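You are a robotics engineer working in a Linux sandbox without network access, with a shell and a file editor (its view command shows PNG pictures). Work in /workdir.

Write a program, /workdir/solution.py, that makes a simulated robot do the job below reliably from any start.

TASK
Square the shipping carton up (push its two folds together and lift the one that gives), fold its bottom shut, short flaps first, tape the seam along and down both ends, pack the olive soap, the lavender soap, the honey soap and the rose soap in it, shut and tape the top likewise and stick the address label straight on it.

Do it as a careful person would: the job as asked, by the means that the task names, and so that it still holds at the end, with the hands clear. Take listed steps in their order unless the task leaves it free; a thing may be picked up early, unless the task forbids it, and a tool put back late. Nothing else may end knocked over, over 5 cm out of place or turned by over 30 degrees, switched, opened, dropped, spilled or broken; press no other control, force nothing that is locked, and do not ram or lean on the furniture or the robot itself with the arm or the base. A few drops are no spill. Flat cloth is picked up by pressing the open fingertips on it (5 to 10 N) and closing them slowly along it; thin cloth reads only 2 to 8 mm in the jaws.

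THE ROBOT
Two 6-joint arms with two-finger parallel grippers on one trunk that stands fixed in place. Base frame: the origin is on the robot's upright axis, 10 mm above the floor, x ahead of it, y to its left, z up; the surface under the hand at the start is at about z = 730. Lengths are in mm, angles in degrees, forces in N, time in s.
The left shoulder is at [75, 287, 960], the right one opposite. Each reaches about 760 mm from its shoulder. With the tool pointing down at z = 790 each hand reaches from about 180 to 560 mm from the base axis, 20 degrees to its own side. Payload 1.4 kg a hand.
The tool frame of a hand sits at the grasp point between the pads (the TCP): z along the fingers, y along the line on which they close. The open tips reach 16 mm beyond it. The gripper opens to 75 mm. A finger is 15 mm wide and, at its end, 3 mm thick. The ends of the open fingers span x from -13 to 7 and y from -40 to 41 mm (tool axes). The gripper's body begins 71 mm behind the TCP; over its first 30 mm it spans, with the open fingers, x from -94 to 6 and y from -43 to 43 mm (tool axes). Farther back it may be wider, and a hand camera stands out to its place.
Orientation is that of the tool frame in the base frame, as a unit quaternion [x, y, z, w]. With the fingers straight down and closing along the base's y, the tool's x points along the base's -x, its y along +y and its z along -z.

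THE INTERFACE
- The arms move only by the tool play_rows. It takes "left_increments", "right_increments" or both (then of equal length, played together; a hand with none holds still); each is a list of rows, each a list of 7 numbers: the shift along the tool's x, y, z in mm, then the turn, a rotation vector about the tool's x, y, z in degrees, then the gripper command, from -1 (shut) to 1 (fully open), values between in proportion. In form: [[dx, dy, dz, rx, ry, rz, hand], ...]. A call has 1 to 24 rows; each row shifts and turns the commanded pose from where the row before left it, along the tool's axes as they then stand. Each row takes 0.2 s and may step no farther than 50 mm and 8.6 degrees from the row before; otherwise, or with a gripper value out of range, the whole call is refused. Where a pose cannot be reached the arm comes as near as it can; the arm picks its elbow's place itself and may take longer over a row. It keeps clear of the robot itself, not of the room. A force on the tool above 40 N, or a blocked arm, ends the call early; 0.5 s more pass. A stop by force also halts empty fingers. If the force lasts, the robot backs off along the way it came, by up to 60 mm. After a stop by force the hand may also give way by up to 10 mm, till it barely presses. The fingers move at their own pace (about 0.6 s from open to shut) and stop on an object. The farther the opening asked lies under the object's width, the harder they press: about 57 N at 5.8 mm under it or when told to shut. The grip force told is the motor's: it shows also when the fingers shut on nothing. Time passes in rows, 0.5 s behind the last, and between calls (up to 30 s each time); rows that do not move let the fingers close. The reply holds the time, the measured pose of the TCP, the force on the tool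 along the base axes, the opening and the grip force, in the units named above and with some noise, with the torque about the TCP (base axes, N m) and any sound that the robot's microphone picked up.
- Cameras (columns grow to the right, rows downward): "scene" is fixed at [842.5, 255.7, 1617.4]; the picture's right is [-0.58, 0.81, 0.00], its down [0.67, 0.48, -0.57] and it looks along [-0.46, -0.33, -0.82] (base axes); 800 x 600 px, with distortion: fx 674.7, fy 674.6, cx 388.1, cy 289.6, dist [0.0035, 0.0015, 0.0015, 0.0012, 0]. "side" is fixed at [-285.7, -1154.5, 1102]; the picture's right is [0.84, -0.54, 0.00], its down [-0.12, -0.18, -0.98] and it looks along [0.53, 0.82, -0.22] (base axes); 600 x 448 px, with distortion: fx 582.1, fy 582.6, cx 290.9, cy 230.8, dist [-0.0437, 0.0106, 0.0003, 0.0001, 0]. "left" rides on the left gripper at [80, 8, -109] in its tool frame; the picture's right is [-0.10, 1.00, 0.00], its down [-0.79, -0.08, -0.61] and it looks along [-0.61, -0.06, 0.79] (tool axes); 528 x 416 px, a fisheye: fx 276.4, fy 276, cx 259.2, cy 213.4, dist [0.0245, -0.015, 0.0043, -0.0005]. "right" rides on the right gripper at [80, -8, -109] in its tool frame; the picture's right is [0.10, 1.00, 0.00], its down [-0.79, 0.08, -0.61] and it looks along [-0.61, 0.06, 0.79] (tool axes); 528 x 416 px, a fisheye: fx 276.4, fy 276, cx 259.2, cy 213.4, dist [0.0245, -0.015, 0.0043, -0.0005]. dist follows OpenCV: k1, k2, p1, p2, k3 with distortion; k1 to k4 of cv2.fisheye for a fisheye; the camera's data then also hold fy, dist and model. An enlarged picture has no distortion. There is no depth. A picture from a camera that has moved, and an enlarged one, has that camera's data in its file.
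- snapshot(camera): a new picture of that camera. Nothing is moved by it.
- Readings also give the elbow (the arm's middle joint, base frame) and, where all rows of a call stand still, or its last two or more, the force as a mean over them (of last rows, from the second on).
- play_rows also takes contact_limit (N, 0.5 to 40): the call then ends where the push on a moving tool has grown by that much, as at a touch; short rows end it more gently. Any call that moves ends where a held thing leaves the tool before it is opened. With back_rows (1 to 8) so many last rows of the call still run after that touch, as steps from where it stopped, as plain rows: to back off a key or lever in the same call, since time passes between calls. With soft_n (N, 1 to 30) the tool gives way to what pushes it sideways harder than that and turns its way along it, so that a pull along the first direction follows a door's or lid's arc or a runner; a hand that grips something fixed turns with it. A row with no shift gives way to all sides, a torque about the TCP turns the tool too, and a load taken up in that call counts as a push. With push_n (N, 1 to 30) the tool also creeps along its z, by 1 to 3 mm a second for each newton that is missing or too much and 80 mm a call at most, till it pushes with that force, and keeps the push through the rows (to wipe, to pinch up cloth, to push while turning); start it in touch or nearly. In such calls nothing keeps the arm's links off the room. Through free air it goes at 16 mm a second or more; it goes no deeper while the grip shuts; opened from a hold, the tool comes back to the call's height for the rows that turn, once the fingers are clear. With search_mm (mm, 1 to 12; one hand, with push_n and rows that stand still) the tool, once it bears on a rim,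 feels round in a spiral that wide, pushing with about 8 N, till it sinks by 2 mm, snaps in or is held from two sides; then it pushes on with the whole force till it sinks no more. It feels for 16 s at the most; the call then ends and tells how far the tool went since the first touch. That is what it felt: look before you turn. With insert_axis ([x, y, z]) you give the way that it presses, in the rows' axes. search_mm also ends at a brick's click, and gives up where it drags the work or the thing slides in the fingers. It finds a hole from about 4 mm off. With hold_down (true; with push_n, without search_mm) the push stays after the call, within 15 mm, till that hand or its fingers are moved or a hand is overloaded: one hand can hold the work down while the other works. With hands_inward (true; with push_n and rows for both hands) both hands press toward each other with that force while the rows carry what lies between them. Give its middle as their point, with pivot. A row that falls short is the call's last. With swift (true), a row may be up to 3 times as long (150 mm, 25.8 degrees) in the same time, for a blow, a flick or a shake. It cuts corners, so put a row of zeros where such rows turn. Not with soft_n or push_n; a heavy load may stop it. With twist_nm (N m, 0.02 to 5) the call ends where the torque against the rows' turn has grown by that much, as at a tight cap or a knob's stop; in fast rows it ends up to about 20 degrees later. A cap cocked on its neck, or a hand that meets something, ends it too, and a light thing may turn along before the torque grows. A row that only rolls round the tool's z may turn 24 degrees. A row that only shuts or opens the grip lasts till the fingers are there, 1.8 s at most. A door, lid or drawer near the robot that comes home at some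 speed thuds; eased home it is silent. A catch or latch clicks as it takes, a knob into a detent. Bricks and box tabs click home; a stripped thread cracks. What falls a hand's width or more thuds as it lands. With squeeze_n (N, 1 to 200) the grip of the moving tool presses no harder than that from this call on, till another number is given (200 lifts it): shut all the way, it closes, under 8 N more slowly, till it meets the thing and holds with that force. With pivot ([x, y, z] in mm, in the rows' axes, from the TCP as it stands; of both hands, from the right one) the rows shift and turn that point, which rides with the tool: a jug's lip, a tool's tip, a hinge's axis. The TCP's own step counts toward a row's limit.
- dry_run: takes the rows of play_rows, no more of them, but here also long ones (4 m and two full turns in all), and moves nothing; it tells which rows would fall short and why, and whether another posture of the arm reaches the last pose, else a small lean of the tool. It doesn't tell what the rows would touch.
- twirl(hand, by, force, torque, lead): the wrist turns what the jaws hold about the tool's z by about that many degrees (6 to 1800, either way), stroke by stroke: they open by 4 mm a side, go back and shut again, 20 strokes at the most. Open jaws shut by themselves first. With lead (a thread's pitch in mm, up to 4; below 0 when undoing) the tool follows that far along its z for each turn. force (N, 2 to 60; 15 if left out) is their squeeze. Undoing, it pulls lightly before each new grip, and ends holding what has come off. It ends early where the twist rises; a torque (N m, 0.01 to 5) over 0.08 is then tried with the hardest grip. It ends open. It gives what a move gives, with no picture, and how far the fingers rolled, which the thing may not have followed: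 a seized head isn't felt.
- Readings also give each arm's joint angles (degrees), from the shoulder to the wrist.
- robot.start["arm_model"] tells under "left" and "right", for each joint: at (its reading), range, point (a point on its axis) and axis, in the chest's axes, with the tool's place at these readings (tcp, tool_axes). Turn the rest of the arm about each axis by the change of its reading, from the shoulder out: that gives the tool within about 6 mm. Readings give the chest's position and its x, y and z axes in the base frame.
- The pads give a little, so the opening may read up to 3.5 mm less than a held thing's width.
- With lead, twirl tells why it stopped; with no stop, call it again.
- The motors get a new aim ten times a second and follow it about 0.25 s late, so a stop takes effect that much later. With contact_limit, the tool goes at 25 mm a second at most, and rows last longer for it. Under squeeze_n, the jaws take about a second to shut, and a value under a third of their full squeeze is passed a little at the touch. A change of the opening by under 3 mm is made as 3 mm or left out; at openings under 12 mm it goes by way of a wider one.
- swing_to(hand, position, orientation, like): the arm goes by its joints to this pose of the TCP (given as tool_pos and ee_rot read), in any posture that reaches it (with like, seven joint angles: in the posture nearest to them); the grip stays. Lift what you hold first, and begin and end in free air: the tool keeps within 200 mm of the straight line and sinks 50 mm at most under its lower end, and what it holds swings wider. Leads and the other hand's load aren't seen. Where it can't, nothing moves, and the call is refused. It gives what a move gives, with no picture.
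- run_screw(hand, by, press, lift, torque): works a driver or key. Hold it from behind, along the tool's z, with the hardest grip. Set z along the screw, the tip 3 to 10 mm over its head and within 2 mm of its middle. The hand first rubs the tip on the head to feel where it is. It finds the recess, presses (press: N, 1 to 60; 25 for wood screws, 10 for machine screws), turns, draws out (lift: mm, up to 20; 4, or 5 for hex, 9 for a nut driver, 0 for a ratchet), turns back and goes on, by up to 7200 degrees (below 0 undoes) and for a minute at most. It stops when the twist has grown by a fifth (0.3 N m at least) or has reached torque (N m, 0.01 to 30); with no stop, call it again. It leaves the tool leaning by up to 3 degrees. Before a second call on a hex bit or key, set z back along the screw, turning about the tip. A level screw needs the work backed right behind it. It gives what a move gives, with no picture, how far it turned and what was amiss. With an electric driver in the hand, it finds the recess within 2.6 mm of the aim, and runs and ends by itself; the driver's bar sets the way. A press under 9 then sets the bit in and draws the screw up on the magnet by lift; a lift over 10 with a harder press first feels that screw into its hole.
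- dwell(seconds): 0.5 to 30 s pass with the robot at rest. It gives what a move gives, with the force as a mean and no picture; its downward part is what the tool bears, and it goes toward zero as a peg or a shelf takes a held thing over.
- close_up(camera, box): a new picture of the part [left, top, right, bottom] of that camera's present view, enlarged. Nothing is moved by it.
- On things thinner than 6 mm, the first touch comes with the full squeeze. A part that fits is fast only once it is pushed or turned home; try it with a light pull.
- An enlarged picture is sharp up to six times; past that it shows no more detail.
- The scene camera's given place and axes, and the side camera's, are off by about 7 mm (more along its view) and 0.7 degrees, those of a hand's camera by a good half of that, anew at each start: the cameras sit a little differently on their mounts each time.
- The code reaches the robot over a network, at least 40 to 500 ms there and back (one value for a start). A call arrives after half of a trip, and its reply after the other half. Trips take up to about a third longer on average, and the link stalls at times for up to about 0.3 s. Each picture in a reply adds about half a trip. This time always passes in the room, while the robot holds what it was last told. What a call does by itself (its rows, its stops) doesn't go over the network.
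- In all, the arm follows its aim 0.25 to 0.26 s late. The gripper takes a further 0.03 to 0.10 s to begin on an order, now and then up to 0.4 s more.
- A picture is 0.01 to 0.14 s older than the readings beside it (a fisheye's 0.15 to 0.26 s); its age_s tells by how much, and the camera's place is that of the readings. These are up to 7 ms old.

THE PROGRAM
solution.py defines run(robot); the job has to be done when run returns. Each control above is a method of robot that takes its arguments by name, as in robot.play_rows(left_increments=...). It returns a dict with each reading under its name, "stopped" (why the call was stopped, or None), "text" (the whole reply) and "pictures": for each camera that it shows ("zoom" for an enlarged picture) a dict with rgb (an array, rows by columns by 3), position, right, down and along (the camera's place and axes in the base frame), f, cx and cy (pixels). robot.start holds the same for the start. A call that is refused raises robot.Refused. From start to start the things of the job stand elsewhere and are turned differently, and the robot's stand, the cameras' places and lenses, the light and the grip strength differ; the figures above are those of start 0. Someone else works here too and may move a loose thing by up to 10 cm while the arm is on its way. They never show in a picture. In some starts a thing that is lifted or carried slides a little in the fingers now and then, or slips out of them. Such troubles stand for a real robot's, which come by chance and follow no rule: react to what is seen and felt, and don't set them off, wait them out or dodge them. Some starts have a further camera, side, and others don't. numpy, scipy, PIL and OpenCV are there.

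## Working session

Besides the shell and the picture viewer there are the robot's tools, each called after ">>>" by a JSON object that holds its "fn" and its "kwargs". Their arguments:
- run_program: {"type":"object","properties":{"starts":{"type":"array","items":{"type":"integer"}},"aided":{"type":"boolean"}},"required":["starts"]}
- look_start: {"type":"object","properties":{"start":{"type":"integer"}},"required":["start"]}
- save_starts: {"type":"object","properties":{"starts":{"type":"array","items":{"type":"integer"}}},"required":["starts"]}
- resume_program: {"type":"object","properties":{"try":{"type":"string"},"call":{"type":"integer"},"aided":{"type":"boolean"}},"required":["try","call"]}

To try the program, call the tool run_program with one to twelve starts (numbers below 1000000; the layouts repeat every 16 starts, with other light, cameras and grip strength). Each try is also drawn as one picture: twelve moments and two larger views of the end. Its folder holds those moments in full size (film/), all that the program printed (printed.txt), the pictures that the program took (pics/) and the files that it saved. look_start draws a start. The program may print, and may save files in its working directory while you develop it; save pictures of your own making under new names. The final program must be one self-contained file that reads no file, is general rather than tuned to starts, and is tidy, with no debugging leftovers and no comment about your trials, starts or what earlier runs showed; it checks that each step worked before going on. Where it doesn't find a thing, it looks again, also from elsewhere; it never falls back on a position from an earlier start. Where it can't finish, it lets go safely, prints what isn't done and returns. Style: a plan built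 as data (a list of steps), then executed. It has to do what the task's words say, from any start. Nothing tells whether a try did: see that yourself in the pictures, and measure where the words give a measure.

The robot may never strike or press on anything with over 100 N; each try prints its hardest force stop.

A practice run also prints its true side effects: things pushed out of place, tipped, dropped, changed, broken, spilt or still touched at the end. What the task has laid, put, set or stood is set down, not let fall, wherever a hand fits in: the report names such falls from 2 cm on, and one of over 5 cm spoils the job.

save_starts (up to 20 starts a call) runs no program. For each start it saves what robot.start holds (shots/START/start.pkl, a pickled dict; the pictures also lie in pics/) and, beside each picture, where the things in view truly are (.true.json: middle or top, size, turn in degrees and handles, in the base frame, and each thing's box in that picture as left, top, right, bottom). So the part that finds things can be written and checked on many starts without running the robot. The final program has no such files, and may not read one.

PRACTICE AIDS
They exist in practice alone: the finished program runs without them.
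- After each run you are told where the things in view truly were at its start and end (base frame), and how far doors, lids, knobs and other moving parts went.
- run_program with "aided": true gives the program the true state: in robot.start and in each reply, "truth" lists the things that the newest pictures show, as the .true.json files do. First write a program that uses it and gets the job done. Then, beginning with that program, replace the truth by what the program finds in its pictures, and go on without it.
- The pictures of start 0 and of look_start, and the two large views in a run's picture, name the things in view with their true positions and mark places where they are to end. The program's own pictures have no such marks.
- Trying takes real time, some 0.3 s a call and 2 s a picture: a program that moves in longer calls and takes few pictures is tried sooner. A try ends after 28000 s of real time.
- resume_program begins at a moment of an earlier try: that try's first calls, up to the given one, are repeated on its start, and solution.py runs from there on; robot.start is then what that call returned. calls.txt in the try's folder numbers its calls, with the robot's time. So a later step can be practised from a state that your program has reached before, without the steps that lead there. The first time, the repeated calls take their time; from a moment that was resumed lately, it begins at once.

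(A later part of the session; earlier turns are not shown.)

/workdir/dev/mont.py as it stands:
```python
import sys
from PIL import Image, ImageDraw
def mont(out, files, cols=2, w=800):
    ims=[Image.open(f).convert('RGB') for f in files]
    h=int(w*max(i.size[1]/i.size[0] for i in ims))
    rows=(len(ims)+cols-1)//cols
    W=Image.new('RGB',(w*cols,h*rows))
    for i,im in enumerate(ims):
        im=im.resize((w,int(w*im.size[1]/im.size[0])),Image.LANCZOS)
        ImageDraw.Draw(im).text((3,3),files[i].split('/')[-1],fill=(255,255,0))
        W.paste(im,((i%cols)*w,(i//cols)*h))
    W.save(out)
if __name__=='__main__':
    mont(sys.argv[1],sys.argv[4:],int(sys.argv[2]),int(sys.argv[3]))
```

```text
truly, parts that move: shipping carton left bottom flap turns from 90 (shut) to 0 (open) degrees: 0 at the start, -0.6 to 142.6 on the way, 89.7 at the end; shipping carton front bottom flap turns from 90 (shut) to 0 (open) degrees: 0 at the start, -11.4 to 90.3 on the way, 90 at the end; shipping carton left wall turns from 90 (shut) to 0 (open) degrees: 2 at the start, 2 to 130.1 on the way, 88.1 at the end; shipping carton left top flap turns from 90 (shut) to 0 (open) degrees: 0 at the start, -0.1 to 101 on the way, 89.9 at the end; shipping carton front top flap turns from 90 (shut) to 0 (open) degrees: 0 at the start, -6.3 to 90.3 on the way, 90.2 at the end; shipping carton back bottom flap turns from 90 (shut) to 0 (open) degrees: 0 at the start, -11.4 to 90.3 on the way, 90 at the end; shipping carton back wall turns from 90 (shut) to 0 (open) degrees: 178 at the start, 49.9 to 178 on the way, 91.9 at the end; shipping carton right bottom flap turns from 90 (shut) to 0 (open) degrees: -0 at the start, -0.1 to 134.1 on the way, 89.7 at the end
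Could not fold the second short bottom flap: a short flap is jammed
Could not tape the bottom: stopped in row 24 (right hand): the held thing left the tool; the commanded pose is now the measured one
Could not pack soap 3 of 4: stopped in row 3 (left hand): the held thing left the tool; the commanded pose is now the measured one
Could not pack soap 4 of 4: the rose has been moved

start 214: the program ran to its end; ended at 1284 s after 734 calls; force stops 0; side effects: none; picture: runs/106_start214/film.png
truly, at the start (base frame, mm): shipping carton middle [485.0, -192.0, 744.0], turned -54.0 degrees; olive soap middle [400.0, 18.0, 759.0], turned 35.0 degrees; shipping carton inside top [453.0, -216.0, 821.0], turned -54.0 degrees; lavender soap middle [531.0, 22.0, 759.0], turned -22.0 degrees; honey soap middle [545.0, 196.0, 759.0], turned -164.0 degrees; rose soap middle [573.0, 100.0, 759.0], turned -12.0 degrees; address label middle [650.0, -15.0, 817.0], turned -88.0 degrees; shipping carton left bottom flap middle [400.0, -211.0, 751.0], turned to 0.0 degrees (shut 90.0, open 0.0); shipping carton front bottom flap middle [418.0, -242.0, 744.0], turned to 0.0 degrees (shut 90.0, open 0.0); shipping carton left wall middle [464.0, -164.0, 751.0], turned to 2.0 degrees (shut 90.0, open 0.0); shipping carton left top flap middle [529.0, -117.0, 751.0], turned to 0.0 degrees (shut 90.0, open 0.0); shipping carton front top flap middle [553.0, -143.0, 744.0], turned to 0.0 degrees (shut 90.0, open 0.0); shipping carton back bottom flap middle [506.0, -363.0, 753.0], turned to 0.0 degrees (shut 90.0, open 0.0); shipping carton back wall middle [574.0, -313.0, 753.0], turned to 178.0 degrees (shut 90.0, open 0.0); shipping carton right bottom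 flap middle [530.0, -389.0, 747.0], turned to -0.0 degrees (shut 90.0, open 0.0); shipping carton right wall middle [595.0, -342.0, 747.0], turned to 2.0 degrees (shut 90.0, open 0.0)
truly, at the end (base frame, mm): shipping carton middle [515.0, -158.0, 790.0], turned -52.0 degrees; olive soap middle [501.0, -236.0, 766.0], turned -54.0 degrees; shipping carton inside top [454.0, -206.0, 750.0], turned -52.0 degrees; lavender soap middle [427.0, -160.0, 766.0], turned 129.0 degrees; honey soap middle [496.0, -245.0, 799.0], turned 128.0 degrees; rose soap middle [426.0, -168.0, 799.0], turned 132.0 degrees; address label middle [406.0, -210.0, 837.0], turned -142.0 degrees; shipping carton back top flap middle [428.0, -235.0, 835.0], turned to 90.2 degrees (shut 90.0, open 0.0); shipping carton back wall middle [398.0, -258.0, 790.0], turned to 92.6 degrees (shut 90.0, open 0.0); shipping carton left top flap middle [412.0, -149.0, 832.0], turned to 89.9 degrees (shut 90.0, open 0.0); shipping carton right top flap middle [501.0, -267.0, 831.0], turned to 89.9 degrees (shut 90.0, open 0.0); shipping carton front top flap middle [485.0, -182.0, 835.0], turned to 90.2 degrees (shut 90.0, open 0.0); shipping carton left wall middle [387.0, -120.0, 790.0], turned to 87.4 degrees (shut 90.0, open 0.0); shipping carton back bottom flap middle [428.0, -235.0, 744.0], turned to 90.0 degrees (shut 90.0, open 0.0); shipping carton right wall middle [525.0, -296.0, 790.0], turned to 87.4 degrees (shut 90.0, open 0.0); shipping carton left bottom flap middle [412.0, -149.0, 748.0], turned to 89.7 degrees (shut 90.0, open 0.0)
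truly, parts that move: shipping carton left bottom flap turns from 90 (shut) to 0 (open) degrees: 0 at the start, 0 to 121 on the way, 89.7 at the end; shipping carton front bottom flap turns from 90 (shut) to 0 (open) degrees: 0 at the start, -1.8 to 90.3 on the way, 90 at the end; shipping carton left wall turns from 90 (shut) to 0 (open) degrees: 2 at the start, 2 to 135 on the way, 87.4 at the end; shipping carton left top flap turns from 90 (shut) to 0 (open) degrees: 0 at the start, 0 to 101.1 on the way, 89.9 at the end; shipping carton front top flap turns from 90 (shut) to 0 (open) degrees: 0 at the start, -1.4 to 90.3 on the way, 90.2 at the end; shipping carton back bottom flap turns from 90 (shut) to 0 (open) degrees: 0 at the start, -5 to 90.3 on the way, 90 at the end; shipping carton back wall turns from 90 (shut) to 0 (open) degrees: 178 at the start, 45 to 178 on the way, 92.6 at the end; shipping carton right bottom flap turns from 90 (shut) to 0 (open) degrees: -0 at the start, -0.1 to 125.6 on the way, 89.7 at the end
Could not move the soaps out of the way: the rose has been moved

start 218: the program ran to its end; ended at 1166 s after 678 calls; force stops 0; side effects: none; picture: runs/106_start218/film.png
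truly, at the start (base frame, mm): shipping carton middle [398.0, -245.0, 743.0], turned -115.0 degrees; olive soap middle [323.0, 4.0, 758.0], turned 177.0 degrees; shipping carton inside top [362.0, -228.0, 820.0], turned -115.0 degrees; lavender soap middle [365.0, 193.0, 758.0], turned 164.0 degrees; honey soap middle [459.0, -22.0, 758.0], turned 159.0 degrees; rose soap middle [482.0, 115.0, 758.0], turned 111.0 degrees; address label middle [583.0, 9.0, 816.0], turned -120.0 degrees; shipping carton left bottom flap middle [341.0, -179.0, 749.0], turned to 0.0 degrees (shut 90.0, open 0.0); shipping carton front bottom flap middle [322.0, -209.0, 743.0], turned to 0.0 degrees (shut 90.0, open 0.0); shipping carton left wall middle [413.0, -213.0, 749.0], turned to 2.0 degrees (shut 90.0, open 0.0); shipping carton back bottom flap middle [258.0, -344.0, 752.0], turned to 0.0 degrees (shut 90.0, open 0.0); shipping carton left top flap middle [485.0, -247.0, 749.0], turned to 0.0 degrees (shut 90.0, open 0.0); shipping carton back wall middle [333.0, -380.0, 752.0], turned to 178.0 degrees (shut 90.0, open 0.0); shipping carton front top flap middle [474.0, -281.0, 743.0], turned to 0.0 degrees (shut 90.0, open 0.0); shipping carton right bottom flap middle [246.0, -377.0, 745.0], turned to -0.0 degrees (shut 90.0, open 0.0); shipping carton right wall middle [318.0, -412.0, 745.0], turned to 2.0 degrees (shut 90.0, open 0.0)
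truly, at the end (base frame, mm): shipping carton middle [484.0, -151.0, 788.0], turned -53.0 degrees; olive soap middle [469.0, -234.0, 765.0], turned 126.0 degrees; shipping carton inside top [423.0, -197.0, 749.0], turned -53.0 degrees; lavender soap middle [399.0, -152.0, 765.0], turned 128.0 degrees; honey soap middle [473.0, -233.0, 798.0], turned 128.0 degrees; rose soap middle [405.0, -155.0, 798.0], turned -53.0 degrees; address label middle [437.0, -155.0, 836.0], turned -141.0 degrees; shipping carton back top flap middle [396.0, -225.0, 834.0], turned to 90.2 degrees (shut 90.0, open 0.0); shipping carton back wall middle [365.0, -248.0, 789.0], turned to 92.6 degrees (shut 90.0, open 0.0); shipping carton right top flap middle [468.0, -259.0, 830.0], turned to 89.9 degrees (shut 90.0, open 0.0); shipping carton left top flap middle [382.0, -140.0, 830.0], turned to 89.9 degrees (shut 90.0, open 0.0); shipping carton front top flap middle [454.0, -174.0, 834.0], turned to 90.2 degrees (shut 90.0, open 0.0); shipping carton right wall middle [492.0, -289.0, 789.0], turned to 87.4 degrees (shut 90.0, open 0.0); shipping carton left wall middle [358.0, -110.0, 789.0], turned to 87.4 degrees (shut 90.0, open 0.0); shipping carton back bottom flap middle [396.0, -225.0, 743.0], turned to 90.0 degrees (shut 90.0, open 0.0); shipping carton right bottom flap middle [468.0, -259.0, 747.0], turned to 89.7 degrees (shut 90.0, open 0.0)
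truly, parts that move: shipping carton left bottom flap turns from 90 (shut) to 0 (open) degrees: 0 at the start, 0 to 127.2 on the way, 89.7 at the end; shipping carton front bottom flap turns from 90 (shut) to 0 (open) degrees: 0 at the start, -1.9 to 90.3 on the way, 90 at the end; shipping carton left wall turns from 90 (shut) to 0 (open) degrees: 2 at the start, 2 to 135 on the way, 87.4 at the end; shipping carton back bottom flap turns from 90 (shut) to 0 (open) degrees: 0 at the start, -6.7 to 90.3 on the way, 90 at the end; shipping carton left top flap turns from 90 (shut) to 0 (open) degrees: 0 at the start, 0 to 101 on the way, 89.9 at the end; shipping carton back wall turns from 90 (shut) to 0 (open) degrees: 178 at the start, 45 to 178 on the way, 92.6 at the end; shipping carton front top flap turns from 90 (shut) to 0 (open) degrees: 0 at the start, -1.5 to 90.3 on the way, 90.2 at the end; shipping carton right bottom flap turns from 90 (shut) to 0 (open) degrees: -0 at the start, -0 to 128.5 on the way, 89.7 at the end

start 221: the program ran to its end; ended at 1442 s after 826 calls; force stops 0; side effects: none; picture: runs/106_start221/film.png
truly, at the start (base frame, mm): shipping carton middle [392.0, -241.0, 733.0], turned -9.0 degrees; olive soap middle [334.0, -3.0, 748.0], turned -22.0 degrees; shipping carton inside top [386.0, -280.0, 810.0], turned -9.0 degrees; lavender soap middle [289.0, 152.0, 748.0], turned -20.0 degrees; honey soap middle [448.0, -3.0, 748.0], turned -97.0 degrees; rose soap middle [529.0, 157.0, 748.0], turned 97.0 degrees; address label middle [555.0, -39.0, 806.0], turned -71.0 degrees; shipping carton left wall middle [358.0, -236.0, 739.0], turned to 2.0 degrees (shut 90.0, open 0.0); shipping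 carton left top flap middle [370.0, -157.0, 739.0], turned to 0.0 degrees (shut 90.0, open 0.0); shipping carton left bottom flap middle [345.0, -315.0, 739.0], turned to 0.0 degrees (shut 90.0, open 0.0); shipping carton front top flap middle [406.0, -159.0, 733.0], turned to 0.0 degrees (shut 90.0, open 0.0); shipping carton front bottom flap middle [379.0, -324.0, 733.0], turned to 0.0 degrees (shut 90.0, open 0.0); shipping carton back wall middle [540.0, -265.0, 742.0], turned to 178.0 degrees (shut 90.0, open 0.0); shipping carton back top flap middle [554.0, -182.0, 742.0], turned to 0.0 degrees (shut 90.0, open 0.0); shipping carton back bottom flap middle [527.0, -348.0, 742.0], turned to 0.0 degrees (shut 90.0, open 0.0); shipping carton right top flap middle [588.0, -192.0, 735.0], turned to -0.0 degrees (shut 90.0, open 0.0)
truly, at the end (base frame, mm): shipping carton middle [512.0, -268.0, 778.0], turned -70.0 degrees; olive soap middle [473.0, -344.0, 755.0], turned 110.0 degrees; shipping carton inside top [439.0, -294.0, 739.0], turned -70.0 degrees; lavender soap middle [438.0, -244.0, 755.0], turned -69.0 degrees; honey soap middle [480.0, -343.0, 788.0], turned -72.0 degrees; rose soap middle [440.0, -241.0, 788.0], turned -66.0 degrees; address label middle [393.0, -287.0, 826.0], turned -159.0 degrees; shipping carton back top flap middle [405.0, -313.0, 824.0], turned to 90.2 degrees (shut 90.0, open 0.0); shipping carton left top flap middle [417.0, -227.0, 820.0], turned to 89.9 degrees (shut 90.0, open 0.0); shipping carton back wall middle [369.0, -325.0, 779.0], turned to 92.6 degrees (shut 90.0, open 0.0); shipping carton front top flap middle [476.0, -281.0, 824.0], turned to 90.2 degrees (shut 90.0, open 0.0); shipping carton right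 top flap middle [463.0, -367.0, 820.0], turned to 89.9 degrees (shut 90.0, open 0.0); shipping carton left wall middle [403.0, -191.0, 778.0], turned to 87.4 degrees (shut 90.0, open 0.0); shipping carton back bottom flap middle [405.0, -313.0, 733.0], turned to 90.0 degrees (shut 90.0, open 0.0); shipping carton left bottom flap middle [417.0, -227.0, 737.0], turned to 89.7 degrees (shut 90.0, open 0.0); shipping carton right wall middle [478.0, -402.0, 778.0], turned to 87.4 degrees (shut 90.0, open 0.0)
truly, parts that move: shipping carton left wall turns from 90 (shut) to 0 (open) degrees: 2 at the start, 2 to 135 on the way, 87.4 at the end; shipping carton left top flap turns from 90 (shut) to 0 (open) degrees: 0 at the start, 0 to 101 on the way, 89.9 at the end; shipping carton left bottom flap turns from 90 (shut) to 0 (open) degrees: 0 at the start, 0 to 117.9 on the way, 89.7 at the end; shipping carton front top flap turns from 90 (shut) to 0 (open) degrees: 0 at the start, -2 to 90.3 on the way, 90.2 at the end; shipping carton front bottom flap turns from 90 (shut) to 0 (open) degrees: 0 at the start, -1.9 to 90.3 on the way, 90 at the end; shipping carton back wall turns from 90 (shut) to 0 (open) degrees: 178 at the start, 45 to 178 on the way, 92.6 at the end; shipping carton back top flap turns from 90 (shut) to 0 (open) degrees: 0 at the start, -2 to 90.3 on the way, 90.2 at the end; shipping carton back bottom flap turns from 90 (shut) to 0 (open) degrees: 0 at the start, -6.4 to 90.3 on the way, 90 at the end
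Could not tape the bottom: stopped in row 8 (right hand): the held thing left the tool; the commanded pose is now the measured one
Could not pack soap 3 of 4: stopped in row 10 (left hand): the held thing left the tool; the commanded pose is now the measured one

start 222: the program ran to its end; ended at 1352 s after 715 calls; force stops 0; side effects: none; picture: runs/106_start222/film.png
truly, at the start (base frame, mm): shipping carton middle [264.0, -144.0, 751.0], turned -117.0 degrees; olive soap middle [309.0, 34.0, 766.0], turned 154.0 degrees; shipping carton inside top [229.0, -126.0, 828.0], turned -117.0 degrees; lavender soap middle [445.0, 166.0, 766.0], turned -27.0 degrees; honey soap middle [448.0, -31.0, 766.0], turned -17.0 degrees; rose soap middle [511.0, 50.0, 766.0], turned -135.0 degrees; address label middle [611.0, 55.0, 824.0], turned -121.0 degrees; shipping carton left wall middle [280.0, -113.0, 758.0], turned to 2.0 degrees (shut 90.0, open 0.0); shipping carton left top flap middle [352.0, -150.0, 758.0], turned to 0.0 degrees (shut 90.0, open 0.0); shipping carton front top flap middle [339.0, -183.0, 751.0], turned to 0.0 degrees (shut 90.0, open 0.0); shipping carton left bottom flap middle [209.0, -77.0, 758.0], turned to 0.0 degrees (shut 90.0, open 0.0); shipping carton front bottom flap middle [190.0, -106.0, 751.0], turned to 0.0 degrees (shut 90.0, open 0.0); shipping carton back wall middle [196.0, -278.0, 760.0], turned to 178.0 degrees (shut 90.0, open 0.0); shipping carton back top flap middle [271.0, -316.0, 760.0], turned to 0.0 degrees (shut 90.0, open 0.0); shipping carton back bottom flap middle [121.0, -239.0, 760.0], turned to 0.0 degrees (shut 90.0, open 0.0); shipping carton right top flap middle [251.0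, -345.0, 754.0], turned to -0.0 degrees (shut 90.0, open 0.0)
truly, at the end (base frame, mm): shipping carton middle [469.0, -119.0, 797.0], turned -54.0 degrees; olive soap middle [445.0, -203.0, 773.0], turned 126.0 degrees; lavender soap middle [390.0, -113.0, 773.0], turned 128.0 degrees; honey soap middle [452.0, -203.0, 806.0], turned -53.0 degrees; rose soap middle [381.0, -123.0, 806.0], turned -51.0 degrees; address label middle [423.0, -121.0, 844.0], turned -142.0 degrees; shipping carton back top flap middle [377.0, -189.0, 842.0], turned to 90.2 degrees (shut 90.0, open 0.0); shipping carton back wall middle [346.0, -212.0, 797.0], turned to 91.4 degrees (shut 90.0, open 0.0); shipping carton right top flap middle [450.0, -225.0, 839.0], turned to 89.9 degrees (shut 90.0, open 0.0); shipping carton left top flap middle [365.0, -105.0, 839.0], turned to 89.9 degrees (shut 90.0, open 0.0); shipping carton front top flap middle [438.0, -141.0, 842.0], turned to 90.2 degrees (shut 90.0, open 0.0); shipping carton right wall middle [473.0, -256.0, 797.0], turned to 88.6 degrees (shut 90.0, open 0.0); shipping carton back bottom flap middle [377.0, -189.0, 751.0], turned to 90.0 degrees (shut 90.0, open 0.0); shipping carton right bottom flap middle [450.0, -225.0, 755.0], turned to 89.7 degrees (shut 90.0, open 0.0); red tape gun middle [247.0, -506.0, 778.0], turned -21.0 degrees; shipping carton left wall middle [341.0, -75.0, 797.0], turned to 88.6 degrees (shut 90.0, open 0.0)
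truly, parts that move: shipping carton left wall turns from 90 (shut) to 0 (open) degrees: 2 at the start, 2 to 135 on the way, 88.6 at the end; shipping carton left top flap turns from 90 (shut) to 0 (open) degrees: 0 at the start, 0 to 101.1 on the way, 89.9 at the end; shipping carton front top flap turns from 90 (shut) to 0 (open) degrees: 0 at the start, -1.5 to 90.3 on the way, 90.2 at the end; shipping carton left bottom flap turns from 90 (shut) to 0 (open) degrees: 0 at the start, 0 to 122.5 on the way, 89.7 at the end; shipping carton front bottom flap turns from 90 (shut) to 0 (open) degrees: 0 at the start, -1.9 to 90.3 on the way, 90 at the end; shipping carton back wall turns from 90 (shut) to 0 (open) degrees: 178 at the start, 45 to 178 on the way, 91.4 at the end; shipping carton back top flap turns from 90 (shut) to 0 (open) degrees: 0 at the start, -1.9 to 90.3 on the way, 90.2 at the end; shipping carton back bottom flap turns from 90 (shut) to 0 (open) degrees: 0 at the start, -5.1 to 90.3 on the way, 90 at the end

start 223: the program ran to its end; ended at 1288 s after 725 calls; force stops 0; side effects: none; picture: runs/106_start223/film.png
truly, at the start (base frame, mm): shipping carton middle [371.0, -282.0, 749.0], turned -12.0 degrees; olive soap middle [279.0, -11.0, 763.0], turned -34.0 degrees; shipping carton inside top [363.0, -321.0, 825.0], turned -12.0 degrees; lavender soap middle [301.0, 153.0, 763.0], turned 93.0 degrees; honey soap middle [473.0, -40.0, 763.0], turned -30.0 degrees; rose soap middle [486.0, 67.0, 763.0], turned -26.0 degrees; address label middle [592.0, -61.0, 822.0], turned -75.0 degrees; shipping carton left top flap middle [354.0, -197.0, 755.0], turned to 0.0 degrees (shut 90.0, open 0.0);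 shipping carton left wall middle [337.0, -275.0, 755.0], turned to 2.0 degrees (shut 90.0, open 0.0); shipping carton front top flap middle [389.0, -200.0, 749.0], turned to 0.0 degrees (shut 90.0, open 0.0); shipping carton left bottom flap middle [320.0, -353.0, 755.0], turned to 0.0 degrees (shut 90.0, open 0.0); shipping carton front bottom flap middle [354.0, -364.0, 749.0], turned to 0.0 degrees (shut 90.0, open 0.0); shipping carton back top flap middle [535.0, -231.0, 758.0], turned to 0.0 degrees (shut 90.0, open 0.0); shipping carton back wall middle [518.0, -313.0, 758.0], turned to 178.0 degrees (shut 90.0, open 0.0); shipping carton back bottom flap middle [501.0, -395.0, 758.0], turned to 0.0 degrees (shut 90.0, open 0.0); shipping carton right bottom flap middle [536.0, -399.0, 751.0], turned to -0.0 degrees (shut 90.0, open 0.0)
truly, at the end (base frame, mm): shipping carton middle [416.0, -385.0, 794.0], turned -101.0 degrees; olive soap middle [337.0, -430.0, 771.0], turned 80.0 degrees; shipping carton inside top [341.0, -370.0, 755.0], turned -101.0 degrees; lavender soap middle [363.0, -324.0, 771.0], turned 79.0 degrees; honey soap middle [349.0, -430.0, 804.0], turned -99.0 degrees; rose soap middle [356.0, -328.0, 804.0], turned 81.0 degrees; address label middle [377.0, -380.0, 842.0], turned 170.0 degrees; shipping carton left top flap middle [355.0, -300.0, 836.0], turned to 89.9 degrees (shut 90.0, open 0.0); shipping carton back top flap middle [302.0, -368.0, 840.0], turned to 90.2 degrees (shut 90.0, open 0.0); shipping carton front top flap middle [379.0, -378.0, 840.0], turned to 90.2 degrees (shut 90.0, open 0.0); shipping carton left wall middle [361.0, -263.0, 794.0], turned to 88.2 degrees (shut 90.0, open 0.0); shipping carton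 back wall middle [264.0, -360.0, 794.0], turned to 91.8 degrees (shut 90.0, open 0.0); shipping carton right top flap middle [325.0, -445.0, 836.0], turned to 89.9 degrees (shut 90.0, open 0.0); shipping carton left bottom flap middle [355.0, -300.0, 752.0], turned to 89.7 degrees (shut 90.0, open 0.0); shipping carton back bottom flap middle [302.0, -368.0, 749.0], turned to 90.0 degrees (shut 90.0, open 0.0); shipping carton right wall middle [319.0, -482.0, 794.0], turned to 88.2 degrees (shut 90.0, open 0.0)
truly, parts that move: shipping carton left top flap turns from 90 (shut) to 0 (open) degrees: 0 at the start, 0 to 101 on the way, 89.9 at the end; shipping carton left wall turns from 90 (shut) to 0 (open) degrees: 2 at the start, 2 to 135 on the way, 88.2 at the end; shipping carton front top flap turns from 90 (shut) to 0 (open) degrees: 0 at the start, -1.3 to 90.3 on the way, 90.2 at the end; shipping carton left bottom flap turns from 90 (shut) to 0 (open) degrees: 0 at the start, 0 to 120.9 on the way, 89.7 at the end; shipping carton front bottom flap turns from 90 (shut) to 0 (open) degrees: 0 at the start, -2 to 90.3 on the way, 90 at the end; shipping carton back top flap turns from 90 (shut) to 0 (open) degrees: 0 at the start, -2 to 90.3 on the way, 90.2 at the end; shipping carton back wall turns from 90 (shut) to 0 (open) degrees: 178 at the start, 45 to 178 on the way, 91.8 at the end; shipping carton back bottom flap turns from 90 (shut) to 0 (open) degrees: 0 at the start, -6 to 90.3 on the way, 90 at the end
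Could not move the soaps out of the way: the honey has been moved

start 226: the program ran to its end; ended at 1210 s after 684 calls; force stops 0; side effects: none; picture: runs/106_start226/film.png
truly, at the start (base frame, mm): olive soap middle [378.0, 62.0, 761.0], turned 11.0 degrees; shipping carton inside top [456.0, -119.0, 823.0], turned -82.0 degrees; lavender soap middle [336.0, 229.0, 761.0], turned -124.0 degrees; honey soap middle [502.0, 80.0, 761.0], turned 4.0 degrees; rose soap middle [489.0, 169.0, 761.0], turned 10.0 degrees; address label middle [604.0, 130.0, 820.0], turned -82.0 degrees; shipping carton left bottom flap middle [411.0, -90.0, 753.0], turned to 0.0 degrees (shut 90.0, open 0.0); shipping carton front bottom flap middle [412.0, -125.0, 746.0], turned to 0.0 degrees (shut 90.0, open 0.0); shipping carton left wall middle [490.0, -78.0, 753.0], turned to 2.0 degrees (shut 90.0, open 0.0); shipping carton back bottom flap middle [434.0, -274.0, 756.0], turned to 0.0 degrees (shut 90.0, open 0.0); shipping carton right bottom flap middle [443.0, -308.0, 749.0], turned to -0.0 degrees (shut 90.0, open 0.0); shipping carton back wall middle [517.0, -261.0, 756.0], turned to 178.0 degrees (shut 90.0, open 0.0); shipping carton left top flap middle [569.0, -67.0, 753.0], turned to 0.0 degrees (shut 90.0, open 0.0); shipping carton front top flap middle [578.0, -101.0, 746.0], turned to 0.0 degrees (shut 90.0, open 0.0); shipping carton right wall middle [522.0, -296.0, 749.0], turned to 2.0 degrees (shut 90.0, open 0.0); shipping carton back top flap middle [600.0, -249.0, 756.0], turned to 0.0 degrees (shut 90.0, open 0.0)
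truly, at the end (base frame, mm): shipping carton middle [537.0, -98.0, 792.0], turned -50.0 degrees; olive soap middle [527.0, -179.0, 768.0], turned 130.0 degrees; shipping carton inside top [478.0, -147.0, 752.0], turned -50.0 degrees; lavender soap middle [455.0, -107.0, 768.0], turned -48.0 degrees; honey soap middle [523.0, -190.0, 801.0], turned 128.0 degrees; rose soap middle [451.0, -108.0, 801.0], turned 130.0 degrees; address label middle [431.0, -151.0, 840.0], turned -139.0 degrees; shipping carton back top flap middle [451.0, -175.0, 838.0], turned to 90.2 degrees (shut 90.0, open 0.0); shipping carton back wall middle [422.0, -200.0, 792.0], turned to 91.7 degrees (shut 90.0, open 0.0); shipping carton right top flap middle [526.0, -206.0, 834.0], turned to 89.9 degrees (shut 90.0, open 0.0); shipping carton left top flap middle [433.0, -92.0, 834.0], turned to 89.9 degrees (shut 90.0, open 0.0); shipping carton front top flap middle [508.0, -122.0, 838.0], turned to 90.2 degrees (shut 90.0, open 0.0); shipping carton back bottom flap middle [451.0, -175.0, 746.0], turned to 90.0 degrees (shut 90.0, open 0.0); shipping carton right wall middle [551.0, -235.0, 792.0], turned to 88.3 degrees (shut 90.0, open 0.0); shipping carton left wall middle [408.0, -63.0, 792.0], turned to 88.3 degrees (shut 90.0, open 0.0); shipping carton right bottom flap middle [526.0, -206.0, 750.0], turned to 89.7 degrees (shut 90.0, open 0.0)
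truly, parts that move: shipping carton left bottom flap turns from 90 (shut) to 0 (open) degrees: 0 at the start, 0 to 124.4 on the way, 89.7 at the end; shipping carton front bottom flap turns from 90 (shut) to 0 (open) degrees: 0 at the start, -1.8 to 90.3 on the way, 90 at the end; shipping carton left wall turns from 90 (shut) to 0 (open) degrees: 2 at the start, 2 to 135 on the way, 88.3 at the end; shipping carton back bottom flap turns from 90 (shut) to 0 (open) degrees: 0 at the start, -4.2 to 90.3 on the way, 90 at the end; shipping carton right bottom flap turns from 90 (shut) to 0 (open) degrees: -0 at the start, -0 to 133 on the way, 89.7 at the end; shipping carton back wall turns from 90 (shut) to 0 (open) degrees: 178 at the start, 45 to 178 on the way, 91.7 at the end; shipping carton left top flap turns from 90 (shut) to 0 (open) degrees: 0 at the start, 0 to 101.1 on the way, 89.9 at the end; shipping carton front top flap turns from 90 (shut) to 0 (open) degrees: 0 at the start, -1.5 to 90.3 on the way, 90.2 at the end

start 229: the program ran to its end; ended at 1778 s after 845 calls; force stops 0; side effects: none; picture: runs/106_start229/film.png
truly, at the start (base frame, mm): shipping carton middle [401.0, -272.0, 747.0], turned -91.0 degrees; olive soap middle [611.0, -16.0, 761.0], turned 19.0 degrees; shipping carton inside top [361.0, -271.0, 823.0], turned -91.0 degrees; lavender soap middle [478.0, 59.0, 761.0], turned -28.0 degrees; honey soap middle [386.0, 126.0, 761.0], turned -104.0 degrees; rose soap middle [430.0, -64.0, 761.0], turned -99.0 degrees; address label middle [609.0, -186.0, 820.0], turned -88.0 degrees; shipping carton left bottom flap middle [322.0, -235.0, 753.0], turned to 0.0 degrees (shut 90.0, open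 0.0); shipping carton front bottom flap middle [317.0, -270.0, 747.0], turned to 0.0 degrees (shut 90.0, open 0.0); shipping carton left wall middle [402.0, -237.0, 753.0], turned to 2.0 degrees (shut 90.0, open 0.0); shipping carton back bottom flap middle [314.0, -420.0, 756.0], turned to 0.0 degrees (shut 90.0, open 0.0); shipping carton back wall middle [397.0, -422.0, 756.0], turned to 178.0 degrees (shut 90.0, open 0.0); shipping carton left top flap middle [482.0, -239.0, 753.0], turned to 0.0 degrees (shut 90.0, open 0.0); shipping carton right bottom flap middle [317.0, -455.0, 749.0], turned to -0.0 degrees (shut 90.0, open 0.0); shipping carton front top flap middle [485.0, -274.0, 747.0], turned to 0.0 degrees (shut 90.0, open 0.0); shipping carton right wall middle [397.0, -457.0, 749.0], turned to 2.0 degrees (shut 90.0, open 0.0)
truly, at the end (base frame, mm): shipping carton middle [460.0, -372.0, 792.0], turned -92.0 degrees; olive soap middle [405.0, -430.0, 768.0], turned -90.0 degrees; shipping carton inside top [384.0, -368.0, 753.0], turned -92.0 degrees; lavender soap middle [401.0, -314.0, 768.0], turned 88.0 degrees; honey soap middle [407.0, -430.0, 801.0], turned -90.0 degrees; rose soap middle [398.0, -322.0, 801.0], turned 88.0 degrees; address label middle [353.0, -346.0, 840.0], turned 177.0 degrees; shipping carton back top flap middle [345.0, -373.0, 838.0], turned to 90.2 degrees (shut 90.0, open 0.0); shipping carton left top flap middle [388.0, -298.0, 834.0], turned to 89.9 degrees (shut 90.0, open 0.0); shipping carton front top flap middle [422.0, -370.0, 838.0], turned to 90.2 degrees (shut 90.0, open 0.0); shipping carton back wall middle [307.0, -372.0, 792.0], turned to 92.6 degrees (shut 90.0, open 0.0); shipping carton left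 wall middle [388.0, -260.0, 792.0], turned to 87.4 degrees (shut 90.0, open 0.0); shipping carton right top flap middle [379.0, -445.0, 834.0], turned to 89.9 degrees (shut 90.0, open 0.0); shipping carton left bottom flap middle [388.0, -298.0, 750.0], turned to 89.7 degrees (shut 90.0, open 0.0); shipping carton back bottom flap middle [345.0, -373.0, 747.0], turned to 90.0 degrees (shut 90.0, open 0.0); shipping carton right wall middle [379.0, -483.0, 792.0], turned to 87.4 degrees (shut 90.0, open 0.0)
truly, parts that move: shipping carton left bottom flap turns from 90 (shut) to 0 (open) degrees: 0 at the start, 0 to 117.1 on the way, 89.7 at the end; shipping carton front bottom flap turns from 90 (shut) to 0 (open) degrees: 0 at the start, -1.9 to 90.3 on the way, 90 at the end; shipping carton left wall turns from 90 (shut) to 0 (open) degrees: 2 at the start, 2 to 134.7 on the way, 87.4 at the end; shipping carton back bottom flap turns from 90 (shut) to 0 (open) degrees: 0 at the start, -5.4 to 90.3 on the way, 90 at the end; shipping carton back wall turns from 90 (shut) to 0 (open) degrees: 178 at the start, 45.3 to 178 on the way, 92.6 at the end; shipping carton left top flap turns from 90 (shut) to 0 (open) degrees: 0 at the start, 0 to 101.1 on the way, 89.9 at the end; shipping carton right bottom flap turns from 90 (shut) to 0 (open) degrees: -0 at the start, -0 to 127.1 on the way, 89.7 at the end; shipping carton front top flap turns from 90 (shut) to 0 (open) degrees: 0 at the start, -1.6 to 90.3 on the way, 90.2 at the end
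Could not pack soap 1 of 4: stopped in row 3 (left hand): the held thing left the tool; the commanded pose is now the measured one
Could not pack soap 3 of 4: stopped in row 3 (left hand): the held thing left the tool; the commanded pose is now the measured one

start 231: the program ran to its end; ended at 1196 s after 673 calls; force stops 0; side effects: none; picture: runs/106_start231/film.png
truly, at the start (base frame, mm): shipping carton middle [412.0, -76.0, 733.0], turned -89.0 degrees; olive soap middle [323.0, 152.0, 748.0], turned 177.0 degrees; shipping carton inside top [372.0, -76.0, 810.0], turned -89.0 degrees; lavender soap middle [348.0, 287.0, 748.0], turned -26.0 degrees; honey soap middle [444.0, 115.0, 748.0], turned -3.0 degrees; rose soap middle [493.0, 283.0, 748.0], turned -161.0 degrees; address label middle [551.0, 151.0, 806.0], turned -89.0 degrees; shipping carton left bottom flap middle [331.0, -42.0, 739.0], turned to 0.0 degrees (shut 90.0, open 0.0); shipping carton front bottom flap middle [328.0, -77.0, 733.0], turned to 0.0 degrees (shut 90.0, open 0.0); shipping carton left wall middle [411.0, -41.0, 739.0], turned to 2.0 degrees (shut 90.0, open 0.0); shipping carton back bottom flap middle [330.0, -227.0, 742.0], turned to 0.0 degrees (shut 90.0, open 0.0); shipping carton back wall middle [414.0, -226.0, 742.0], turned to 178.0 degrees (shut 90.0, open 0.0); shipping carton left top flap middle [491.0, -39.0, 739.0], turned to 0.0 degrees (shut 90.0, open 0.0); shipping carton right bottom flap middle [335.0, -262.0, 736.0], turned to -0.0 degrees (shut 90.0, open 0.0); shipping carton front top flap middle [496.0, -74.0, 733.0], turned to 0.0 degrees (shut 90.0, open 0.0); shipping carton right wall middle [415.0, -261.0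, 736.0], turned to 2.0 degrees (shut 90.0, open 0.0)
truly, at the end (base frame, mm): shipping carton middle [539.0, -106.0, 779.0], turned -51.0 degrees; olive soap middle [529.0, -189.0, 755.0], turned -51.0 degrees; shipping carton inside top [479.0, -154.0, 739.0], turned -51.0 degrees; lavender soap middle [457.0, -113.0, 755.0], turned -50.0 degrees; honey soap middle [523.0, -196.0, 788.0], turned -51.0 degrees; rose soap middle [459.0, -116.0, 788.0], turned 132.0 degrees; address label middle [432.0, -160.0, 826.0], turned -141.0 degrees; shipping carton back top flap middle [454.0, -183.0, 824.0], turned to 90.2 degrees (shut 90.0, open 0.0); shipping carton back wall middle [424.0, -207.0, 779.0], turned to 92.6 degrees (shut 90.0, open 0.0); shipping carton right top flap middle [527.0, -215.0, 820.0], turned to 89.9 degrees (shut 90.0, open 0.0); shipping carton left top flap middle [436.0, -98.0, 820.0], turned to 89.9 degrees (shut 90.0, open 0.0); shipping carton front top flap middle [509.0, -130.0, 824.0], turned to 90.2 degrees (shut 90.0, open 0.0); shipping carton back bottom flap middle [454.0, -183.0, 733.0], turned to 90.0 degrees (shut 90.0, open 0.0); shipping carton left wall middle [411.0, -70.0, 779.0], turned to 87.4 degrees (shut 90.0, open 0.0); shipping carton right wall middle [552.0, -243.0, 779.0], turned to 87.4 degrees (shut 90.0, open 0.0); red tape gun middle [462.0, -464.0, 760.0], turned 11.0 degrees
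truly, parts that move: shipping carton left bottom flap turns from 90 (shut) to 0 (open) degrees: 0 at the start, 0 to 120.8 on the way, 89.7 at the end; shipping carton front bottom flap turns from 90 (shut) to 0 (open) degrees: 0 at the start, -1.9 to 90.3 on the way, 90 at the end; shipping carton left wall turns from 90 (shut) to 0 (open) degrees: 2 at the start, 2 to 135 on the way, 87.4 at the end; shipping carton back bottom flap turns from 90 (shut) to 0 (open) degrees: 0 at the start, -4.3 to 90.3 on the way, 90 at the end; shipping carton back wall turns from 90 (shut) to 0 (open) degrees: 178 at the start, 45 to 178 on the way, 92.6 at the end; shipping carton left top flap turns from 90 (shut) to 0 (open) degrees: 0 at the start, 0 to 101 on the way, 89.9 at the end; shipping carton right bottom flap turns from 90 (shut) to 0 (open) degrees: -0 at the start, -0 to 124.9 on the way, 89.7 at the end; shipping carton front top flap turns from 90 (shut) to 0 (open) degrees: 0 at the start, -1.5 to 90.3 on the way, 90.2 at the end

start 236: the program ran to its end; ended at 1356 s after 742 calls; force stops 0; side effects: none; picture: runs/106_start236/film.png
truly, at the start (base frame, mm): olive soap middle [591.0, 196.0, 756.0], turned 173.0 degrees; shipping carton inside top [508.0, -110.0, 818.0], turned -116.0 degrees; lavender soap middle [419.0, 137.0, 756.0], turned 16.0 degrees; honey soap middle [568.0, 60.0, 756.0], turned 77.0 degrees; rose soap middle [496.0, 291.0, 756.0], turned 67.0 degrees; address label middle [704.0, 11.0, 815.0], turned -95.0 degrees; shipping carton back bottom flap middle [403.0, -226.0, 751.0], turned to 0.0 degrees (shut 90.0, open 0.0); shipping carton front bottom flap middle [468.0, -91.0, 741.0], turned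 to 0.0 degrees (shut 90.0, open 0.0); shipping carton left bottom flap middle [487.0, -61.0, 748.0], turned to 0.0 degrees (shut 90.0, open 0.0); shipping carton right bottom flap middle [391.0, -259.0, 744.0], turned to -0.0 degrees (shut 90.0, open 0.0); shipping carton back wall middle [478.0, -262.0, 751.0], turned to 178.0 degrees (shut 90.0, open 0.0); shipping carton left wall middle [559.0, -96.0, 748.0], turned to 2.0 degrees (shut 90.0, open 0.0); shipping carton right wall middle [463.0, -294.0, 744.0], turned to 2.0 degrees (shut 90.0, open 0.0)
truly, at the end (base frame, mm): shipping carton middle [558.0, -123.0, 787.0], turned -54.0 degrees; olive soap middle [539.0, -197.0, 763.0], turned 125.0 degrees; shipping carton inside top [496.0, -168.0, 747.0], turned -54.0 degrees; lavender soap middle [470.0, -125.0, 763.0], turned 130.0 degrees; honey soap middle [531.0, -208.0, 796.0], turned 129.0 degrees; rose soap middle [466.0, -130.0, 796.0], turned 129.0 degrees; address label middle [454.0, -170.0, 835.0], turned -142.0 degrees; shipping carton back top flap middle [468.0, -196.0, 833.0], turned to 90.2 degrees (shut 90.0, open 0.0); shipping carton back wall middle [438.0, -219.0, 787.0], turned to 92.6 degrees (shut 90.0, open 0.0); shipping carton left top flap middle [455.0, -110.0, 829.0], turned to 89.9 degrees (shut 90.0, open 0.0); shipping carton right top flap middle [540.0, -231.0, 829.0], turned to 89.9 degrees (shut 90.0, open 0.0); shipping carton front top flap middle [527.0, -145.0, 833.0], turned to 90.2 degrees (shut 90.0, open 0.0); shipping carton back bottom flap middle [468.0, -196.0, 741.0], turned to 90.0 degrees (shut 90.0, open 0.0); shipping carton left wall middle [431.0, -81.0, 787.0], turned to 87.4 degrees (shut 90.0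, open 0.0); shipping carton right wall middle [564.0, -261.0, 787.0], turned to 87.4 degrees (shut 90.0, open 0.0); shipping carton left bottom flap middle [455.0, -110.0, 745.0], turned to 89.7 degrees (shut 90.0, open 0.0)
truly, parts that move: shipping carton back bottom flap turns from 90 (shut) to 0 (open) degrees: 0 at the start, -3.1 to 90.3 on the way, 90 at the end; shipping carton front bottom flap turns from 90 (shut) to 0 (open) degrees: 0 at the start, -2 to 90.3 on the way, 90 at the end; shipping carton left bottom flap turns from 90 (shut) to 0 (open) degrees: 0 at the start, 0 to 120 on the way, 89.7 at the end; shipping carton right bottom flap turns from 90 (shut) to 0 (open) degrees: -0 at the start, -0 to 116.7 on the way, 89.7 at the end; shipping carton back wall turns from 90 (shut) to 0 (open) degrees: 178 at the start, 45 to 178 on the way, 92.6 at the end; shipping carton left wall turns from 90 (shut) to 0 (open) degrees: 2 at the start, 2 to 135 on the way, 87.4 at the end; shipping carton right wall turns from 90 (shut) to 0 (open) degrees: 2 at the start, 2 to 135 on the way, 87.4 at the end; shipping carton back top flap turns from 90 (shut) to 0 (open) degrees: 0 at the start, -2 to 90.3 on the way, 90.2 at the end
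```

```bash
cd /workdir; cp -r src old/src_106; ls runs | tail -14; ls runs/106_* | head -30; wc -l src/*
```

```text
105_start217
105_start220
106_start209
106_start212
106_start214
106_start218
106_start220
106_start221
106_start222
106_start223
106_start226
106_start229
106_start231
106_start236
runs/106_start209:
000_scene_leave.png
001_scene_leave.png
002_scene_leave.png
003_scene_bent.png
004_scene_nudged.png
005_scene_nudged.png
006_scene_pinched.png
007_scene_towed.png
008_scene_short.png
009_scene_short.png
010_scene_wedge.png
011_scene_near55.png
012_scene_both.png
013_scene_slide.png
014_scene_slid.png
015_scene_roll.png
016_scene_roll.png
017_scene_roll.png
018_scene_clasp.png
019_scene_clasp.png
020_scene_pinched.png
021_scene_towed.png
022_scene_leave.png
023_scene_leave.png
024_scene_leave.png
025_scene_leave.png
026_scene_towed.png
027_scene_short.png
028_scene_short.png
   222 src/a_kin.py
   211 src/ab_room.py
   266 src/b_rig.py
   210 src/c_cal.py
   259 src/d_see.py
   131 src/dd_things.py
   106 src/de_carton.py
   186 src/e_job.py
   226 src/eb_square.py
   218 src/f_flaps.py
   268 src/g_gun.py
   128 src/g_tape.py
   138 src/h_turn.py
   191 src/i_soap.py
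   208 src/j_label.py
   205 src/k_site.py
    85 src/z_plan.py
  3258 total
```

```bash
cd /workdir; python3 dev/mont.py dev/m.png 4 480 $(ls runs/106_*/*_scene_done.png); ls runs/106_*/*_scene_done.png; cat src/z_plan.py
```

```text
runs/106_start209/039_scene_done.png
runs/106_start212/049_scene_done.png
runs/106_start214/041_scene_done.png
runs/106_start218/034_scene_done.png
runs/106_start220/048_scene_done.png
runs/106_start221/047_scene_done.png
runs/106_start222/038_scene_done.png
runs/106_start223/039_scene_done.png
runs/106_start226/037_scene_done.png
runs/106_start229/048_scene_done.png
runs/106_start231/036_scene_done.png
runs/106_start236/037_scene_done.png


# ---------------------------------------------------------------- the plan

def shutting(end):
    return [(f"fold the first short {end} flap", fold_short, 0), (f"fold the second short {end} flap", fold_short, 2),
            (f"fold the long {end} flaps", fold_long), (f"tape the {end}", tape), ("lay the tape gun aside", secure_gun)]


PLAN = [
    ("find the things", look_round),
    ("choose where to work", choose_sites),
    ("move the soaps out of the way", make_room),
    ("look at the flat carton", Job.see_carton),
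    ("slide the flat carton within reach", drag_flat),
    ("square the carton up", square_up),
    ("stand the carton bottom up", stand_up),
    ("bring the carton before the hands", tow_box, "work"),
    *shutting("bottom"),
    ("roll the carton onto its side", roll_box),
    ("stand the carton on its bottom", right_box),
    ("bring the carton near the soaps", tow_box, "pack"),
    *[(f"pack soap {count} of 4", pack, count) for count in (1, 2, 3, 4)],
    ("bring the carton back before the hands", tow_box, "work"),
    *shutting("top"),
    ("stick the label on", stick_label),
    ("smooth the label down", smooth_label),
    ("put the tape gun back", return_gun),
]
TRIES = 8


def withdraw(job, side):
    """Stop pressing or pinching, and draw a hand back from whatever it is near."""
    rig, hand = job.rig, job.rig[side]
    if hand.holds in ("gun", *SOAPS) and hand.width < 15:
        lost = hand.pose @ hand.held
        job.scene.note(hand.holds, pose((*lost[:2, 3], rig.table), rotv(Z * heading(lost[:3, 0]))))
        job.gun_amiss |= hand.holds == "gun"
        hand.release()
    rig.ease_off(side)
    if not hand.holds and hand.opening < hand.width - 1:
        rig.grip({side: min(hand.width + 25, 75)})
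    if Room(rig.table, rig.solids()).clearance(side, inverse(side, hand.pose)[0], hand.width, hand.load) < 20:
        rig.move({side: [shift(0, 0, up) @ hand.goal @ shift(0, 0, -30) for up in (10, 70)]}, speed=60)


def put_down(job, side):
    if job.rig[side].holds == "gun":
        put_gun_down(job)
    elif job.rig[side].holds in SOAPS:
        put_soap_back(job, side)


def let_go(job):
    """Leave everything standing by itself, with both hands up and away."""
    sides = sorted(SIDES, key=lambda side: bool(job.rig[side].holds))
    for do, side in [(withdraw, side) for side in sides] + [(do, side) for side in sides for do in (put_down, Job.free)]:
        with suppress(Trouble, job.rig.robot.Refused):
            do(job, side)


def carry_out(job, what, do, *arguments):
    """Try a step until it has worked, looking afresh after each mishap; tells whether it has."""
    for job.attempt in range(TRIES):
        try:
            if job.attempt and job.lying is not None:
                job.see_carton(worked=[0, 1, 2, 3] * (job.rim != RIM_SIDE))
            do(job, *arguments)
            return True
        except Exception as mishap:
            print(f"Could not {what}: {mishap}")
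            DEV_MISHAP(job, mishap)
            let_go(job)
    return False


def run(robot):
    job = Job(robot)
    for k, planned in enumerate(PLAN):
        if not carry_out(job, *planned):
            print("Not done:", "; ".join(what for what, *_ in PLAN[k:]))
            return
    let_go(job)
    print("The carton is packed, taped and labelled.")
```

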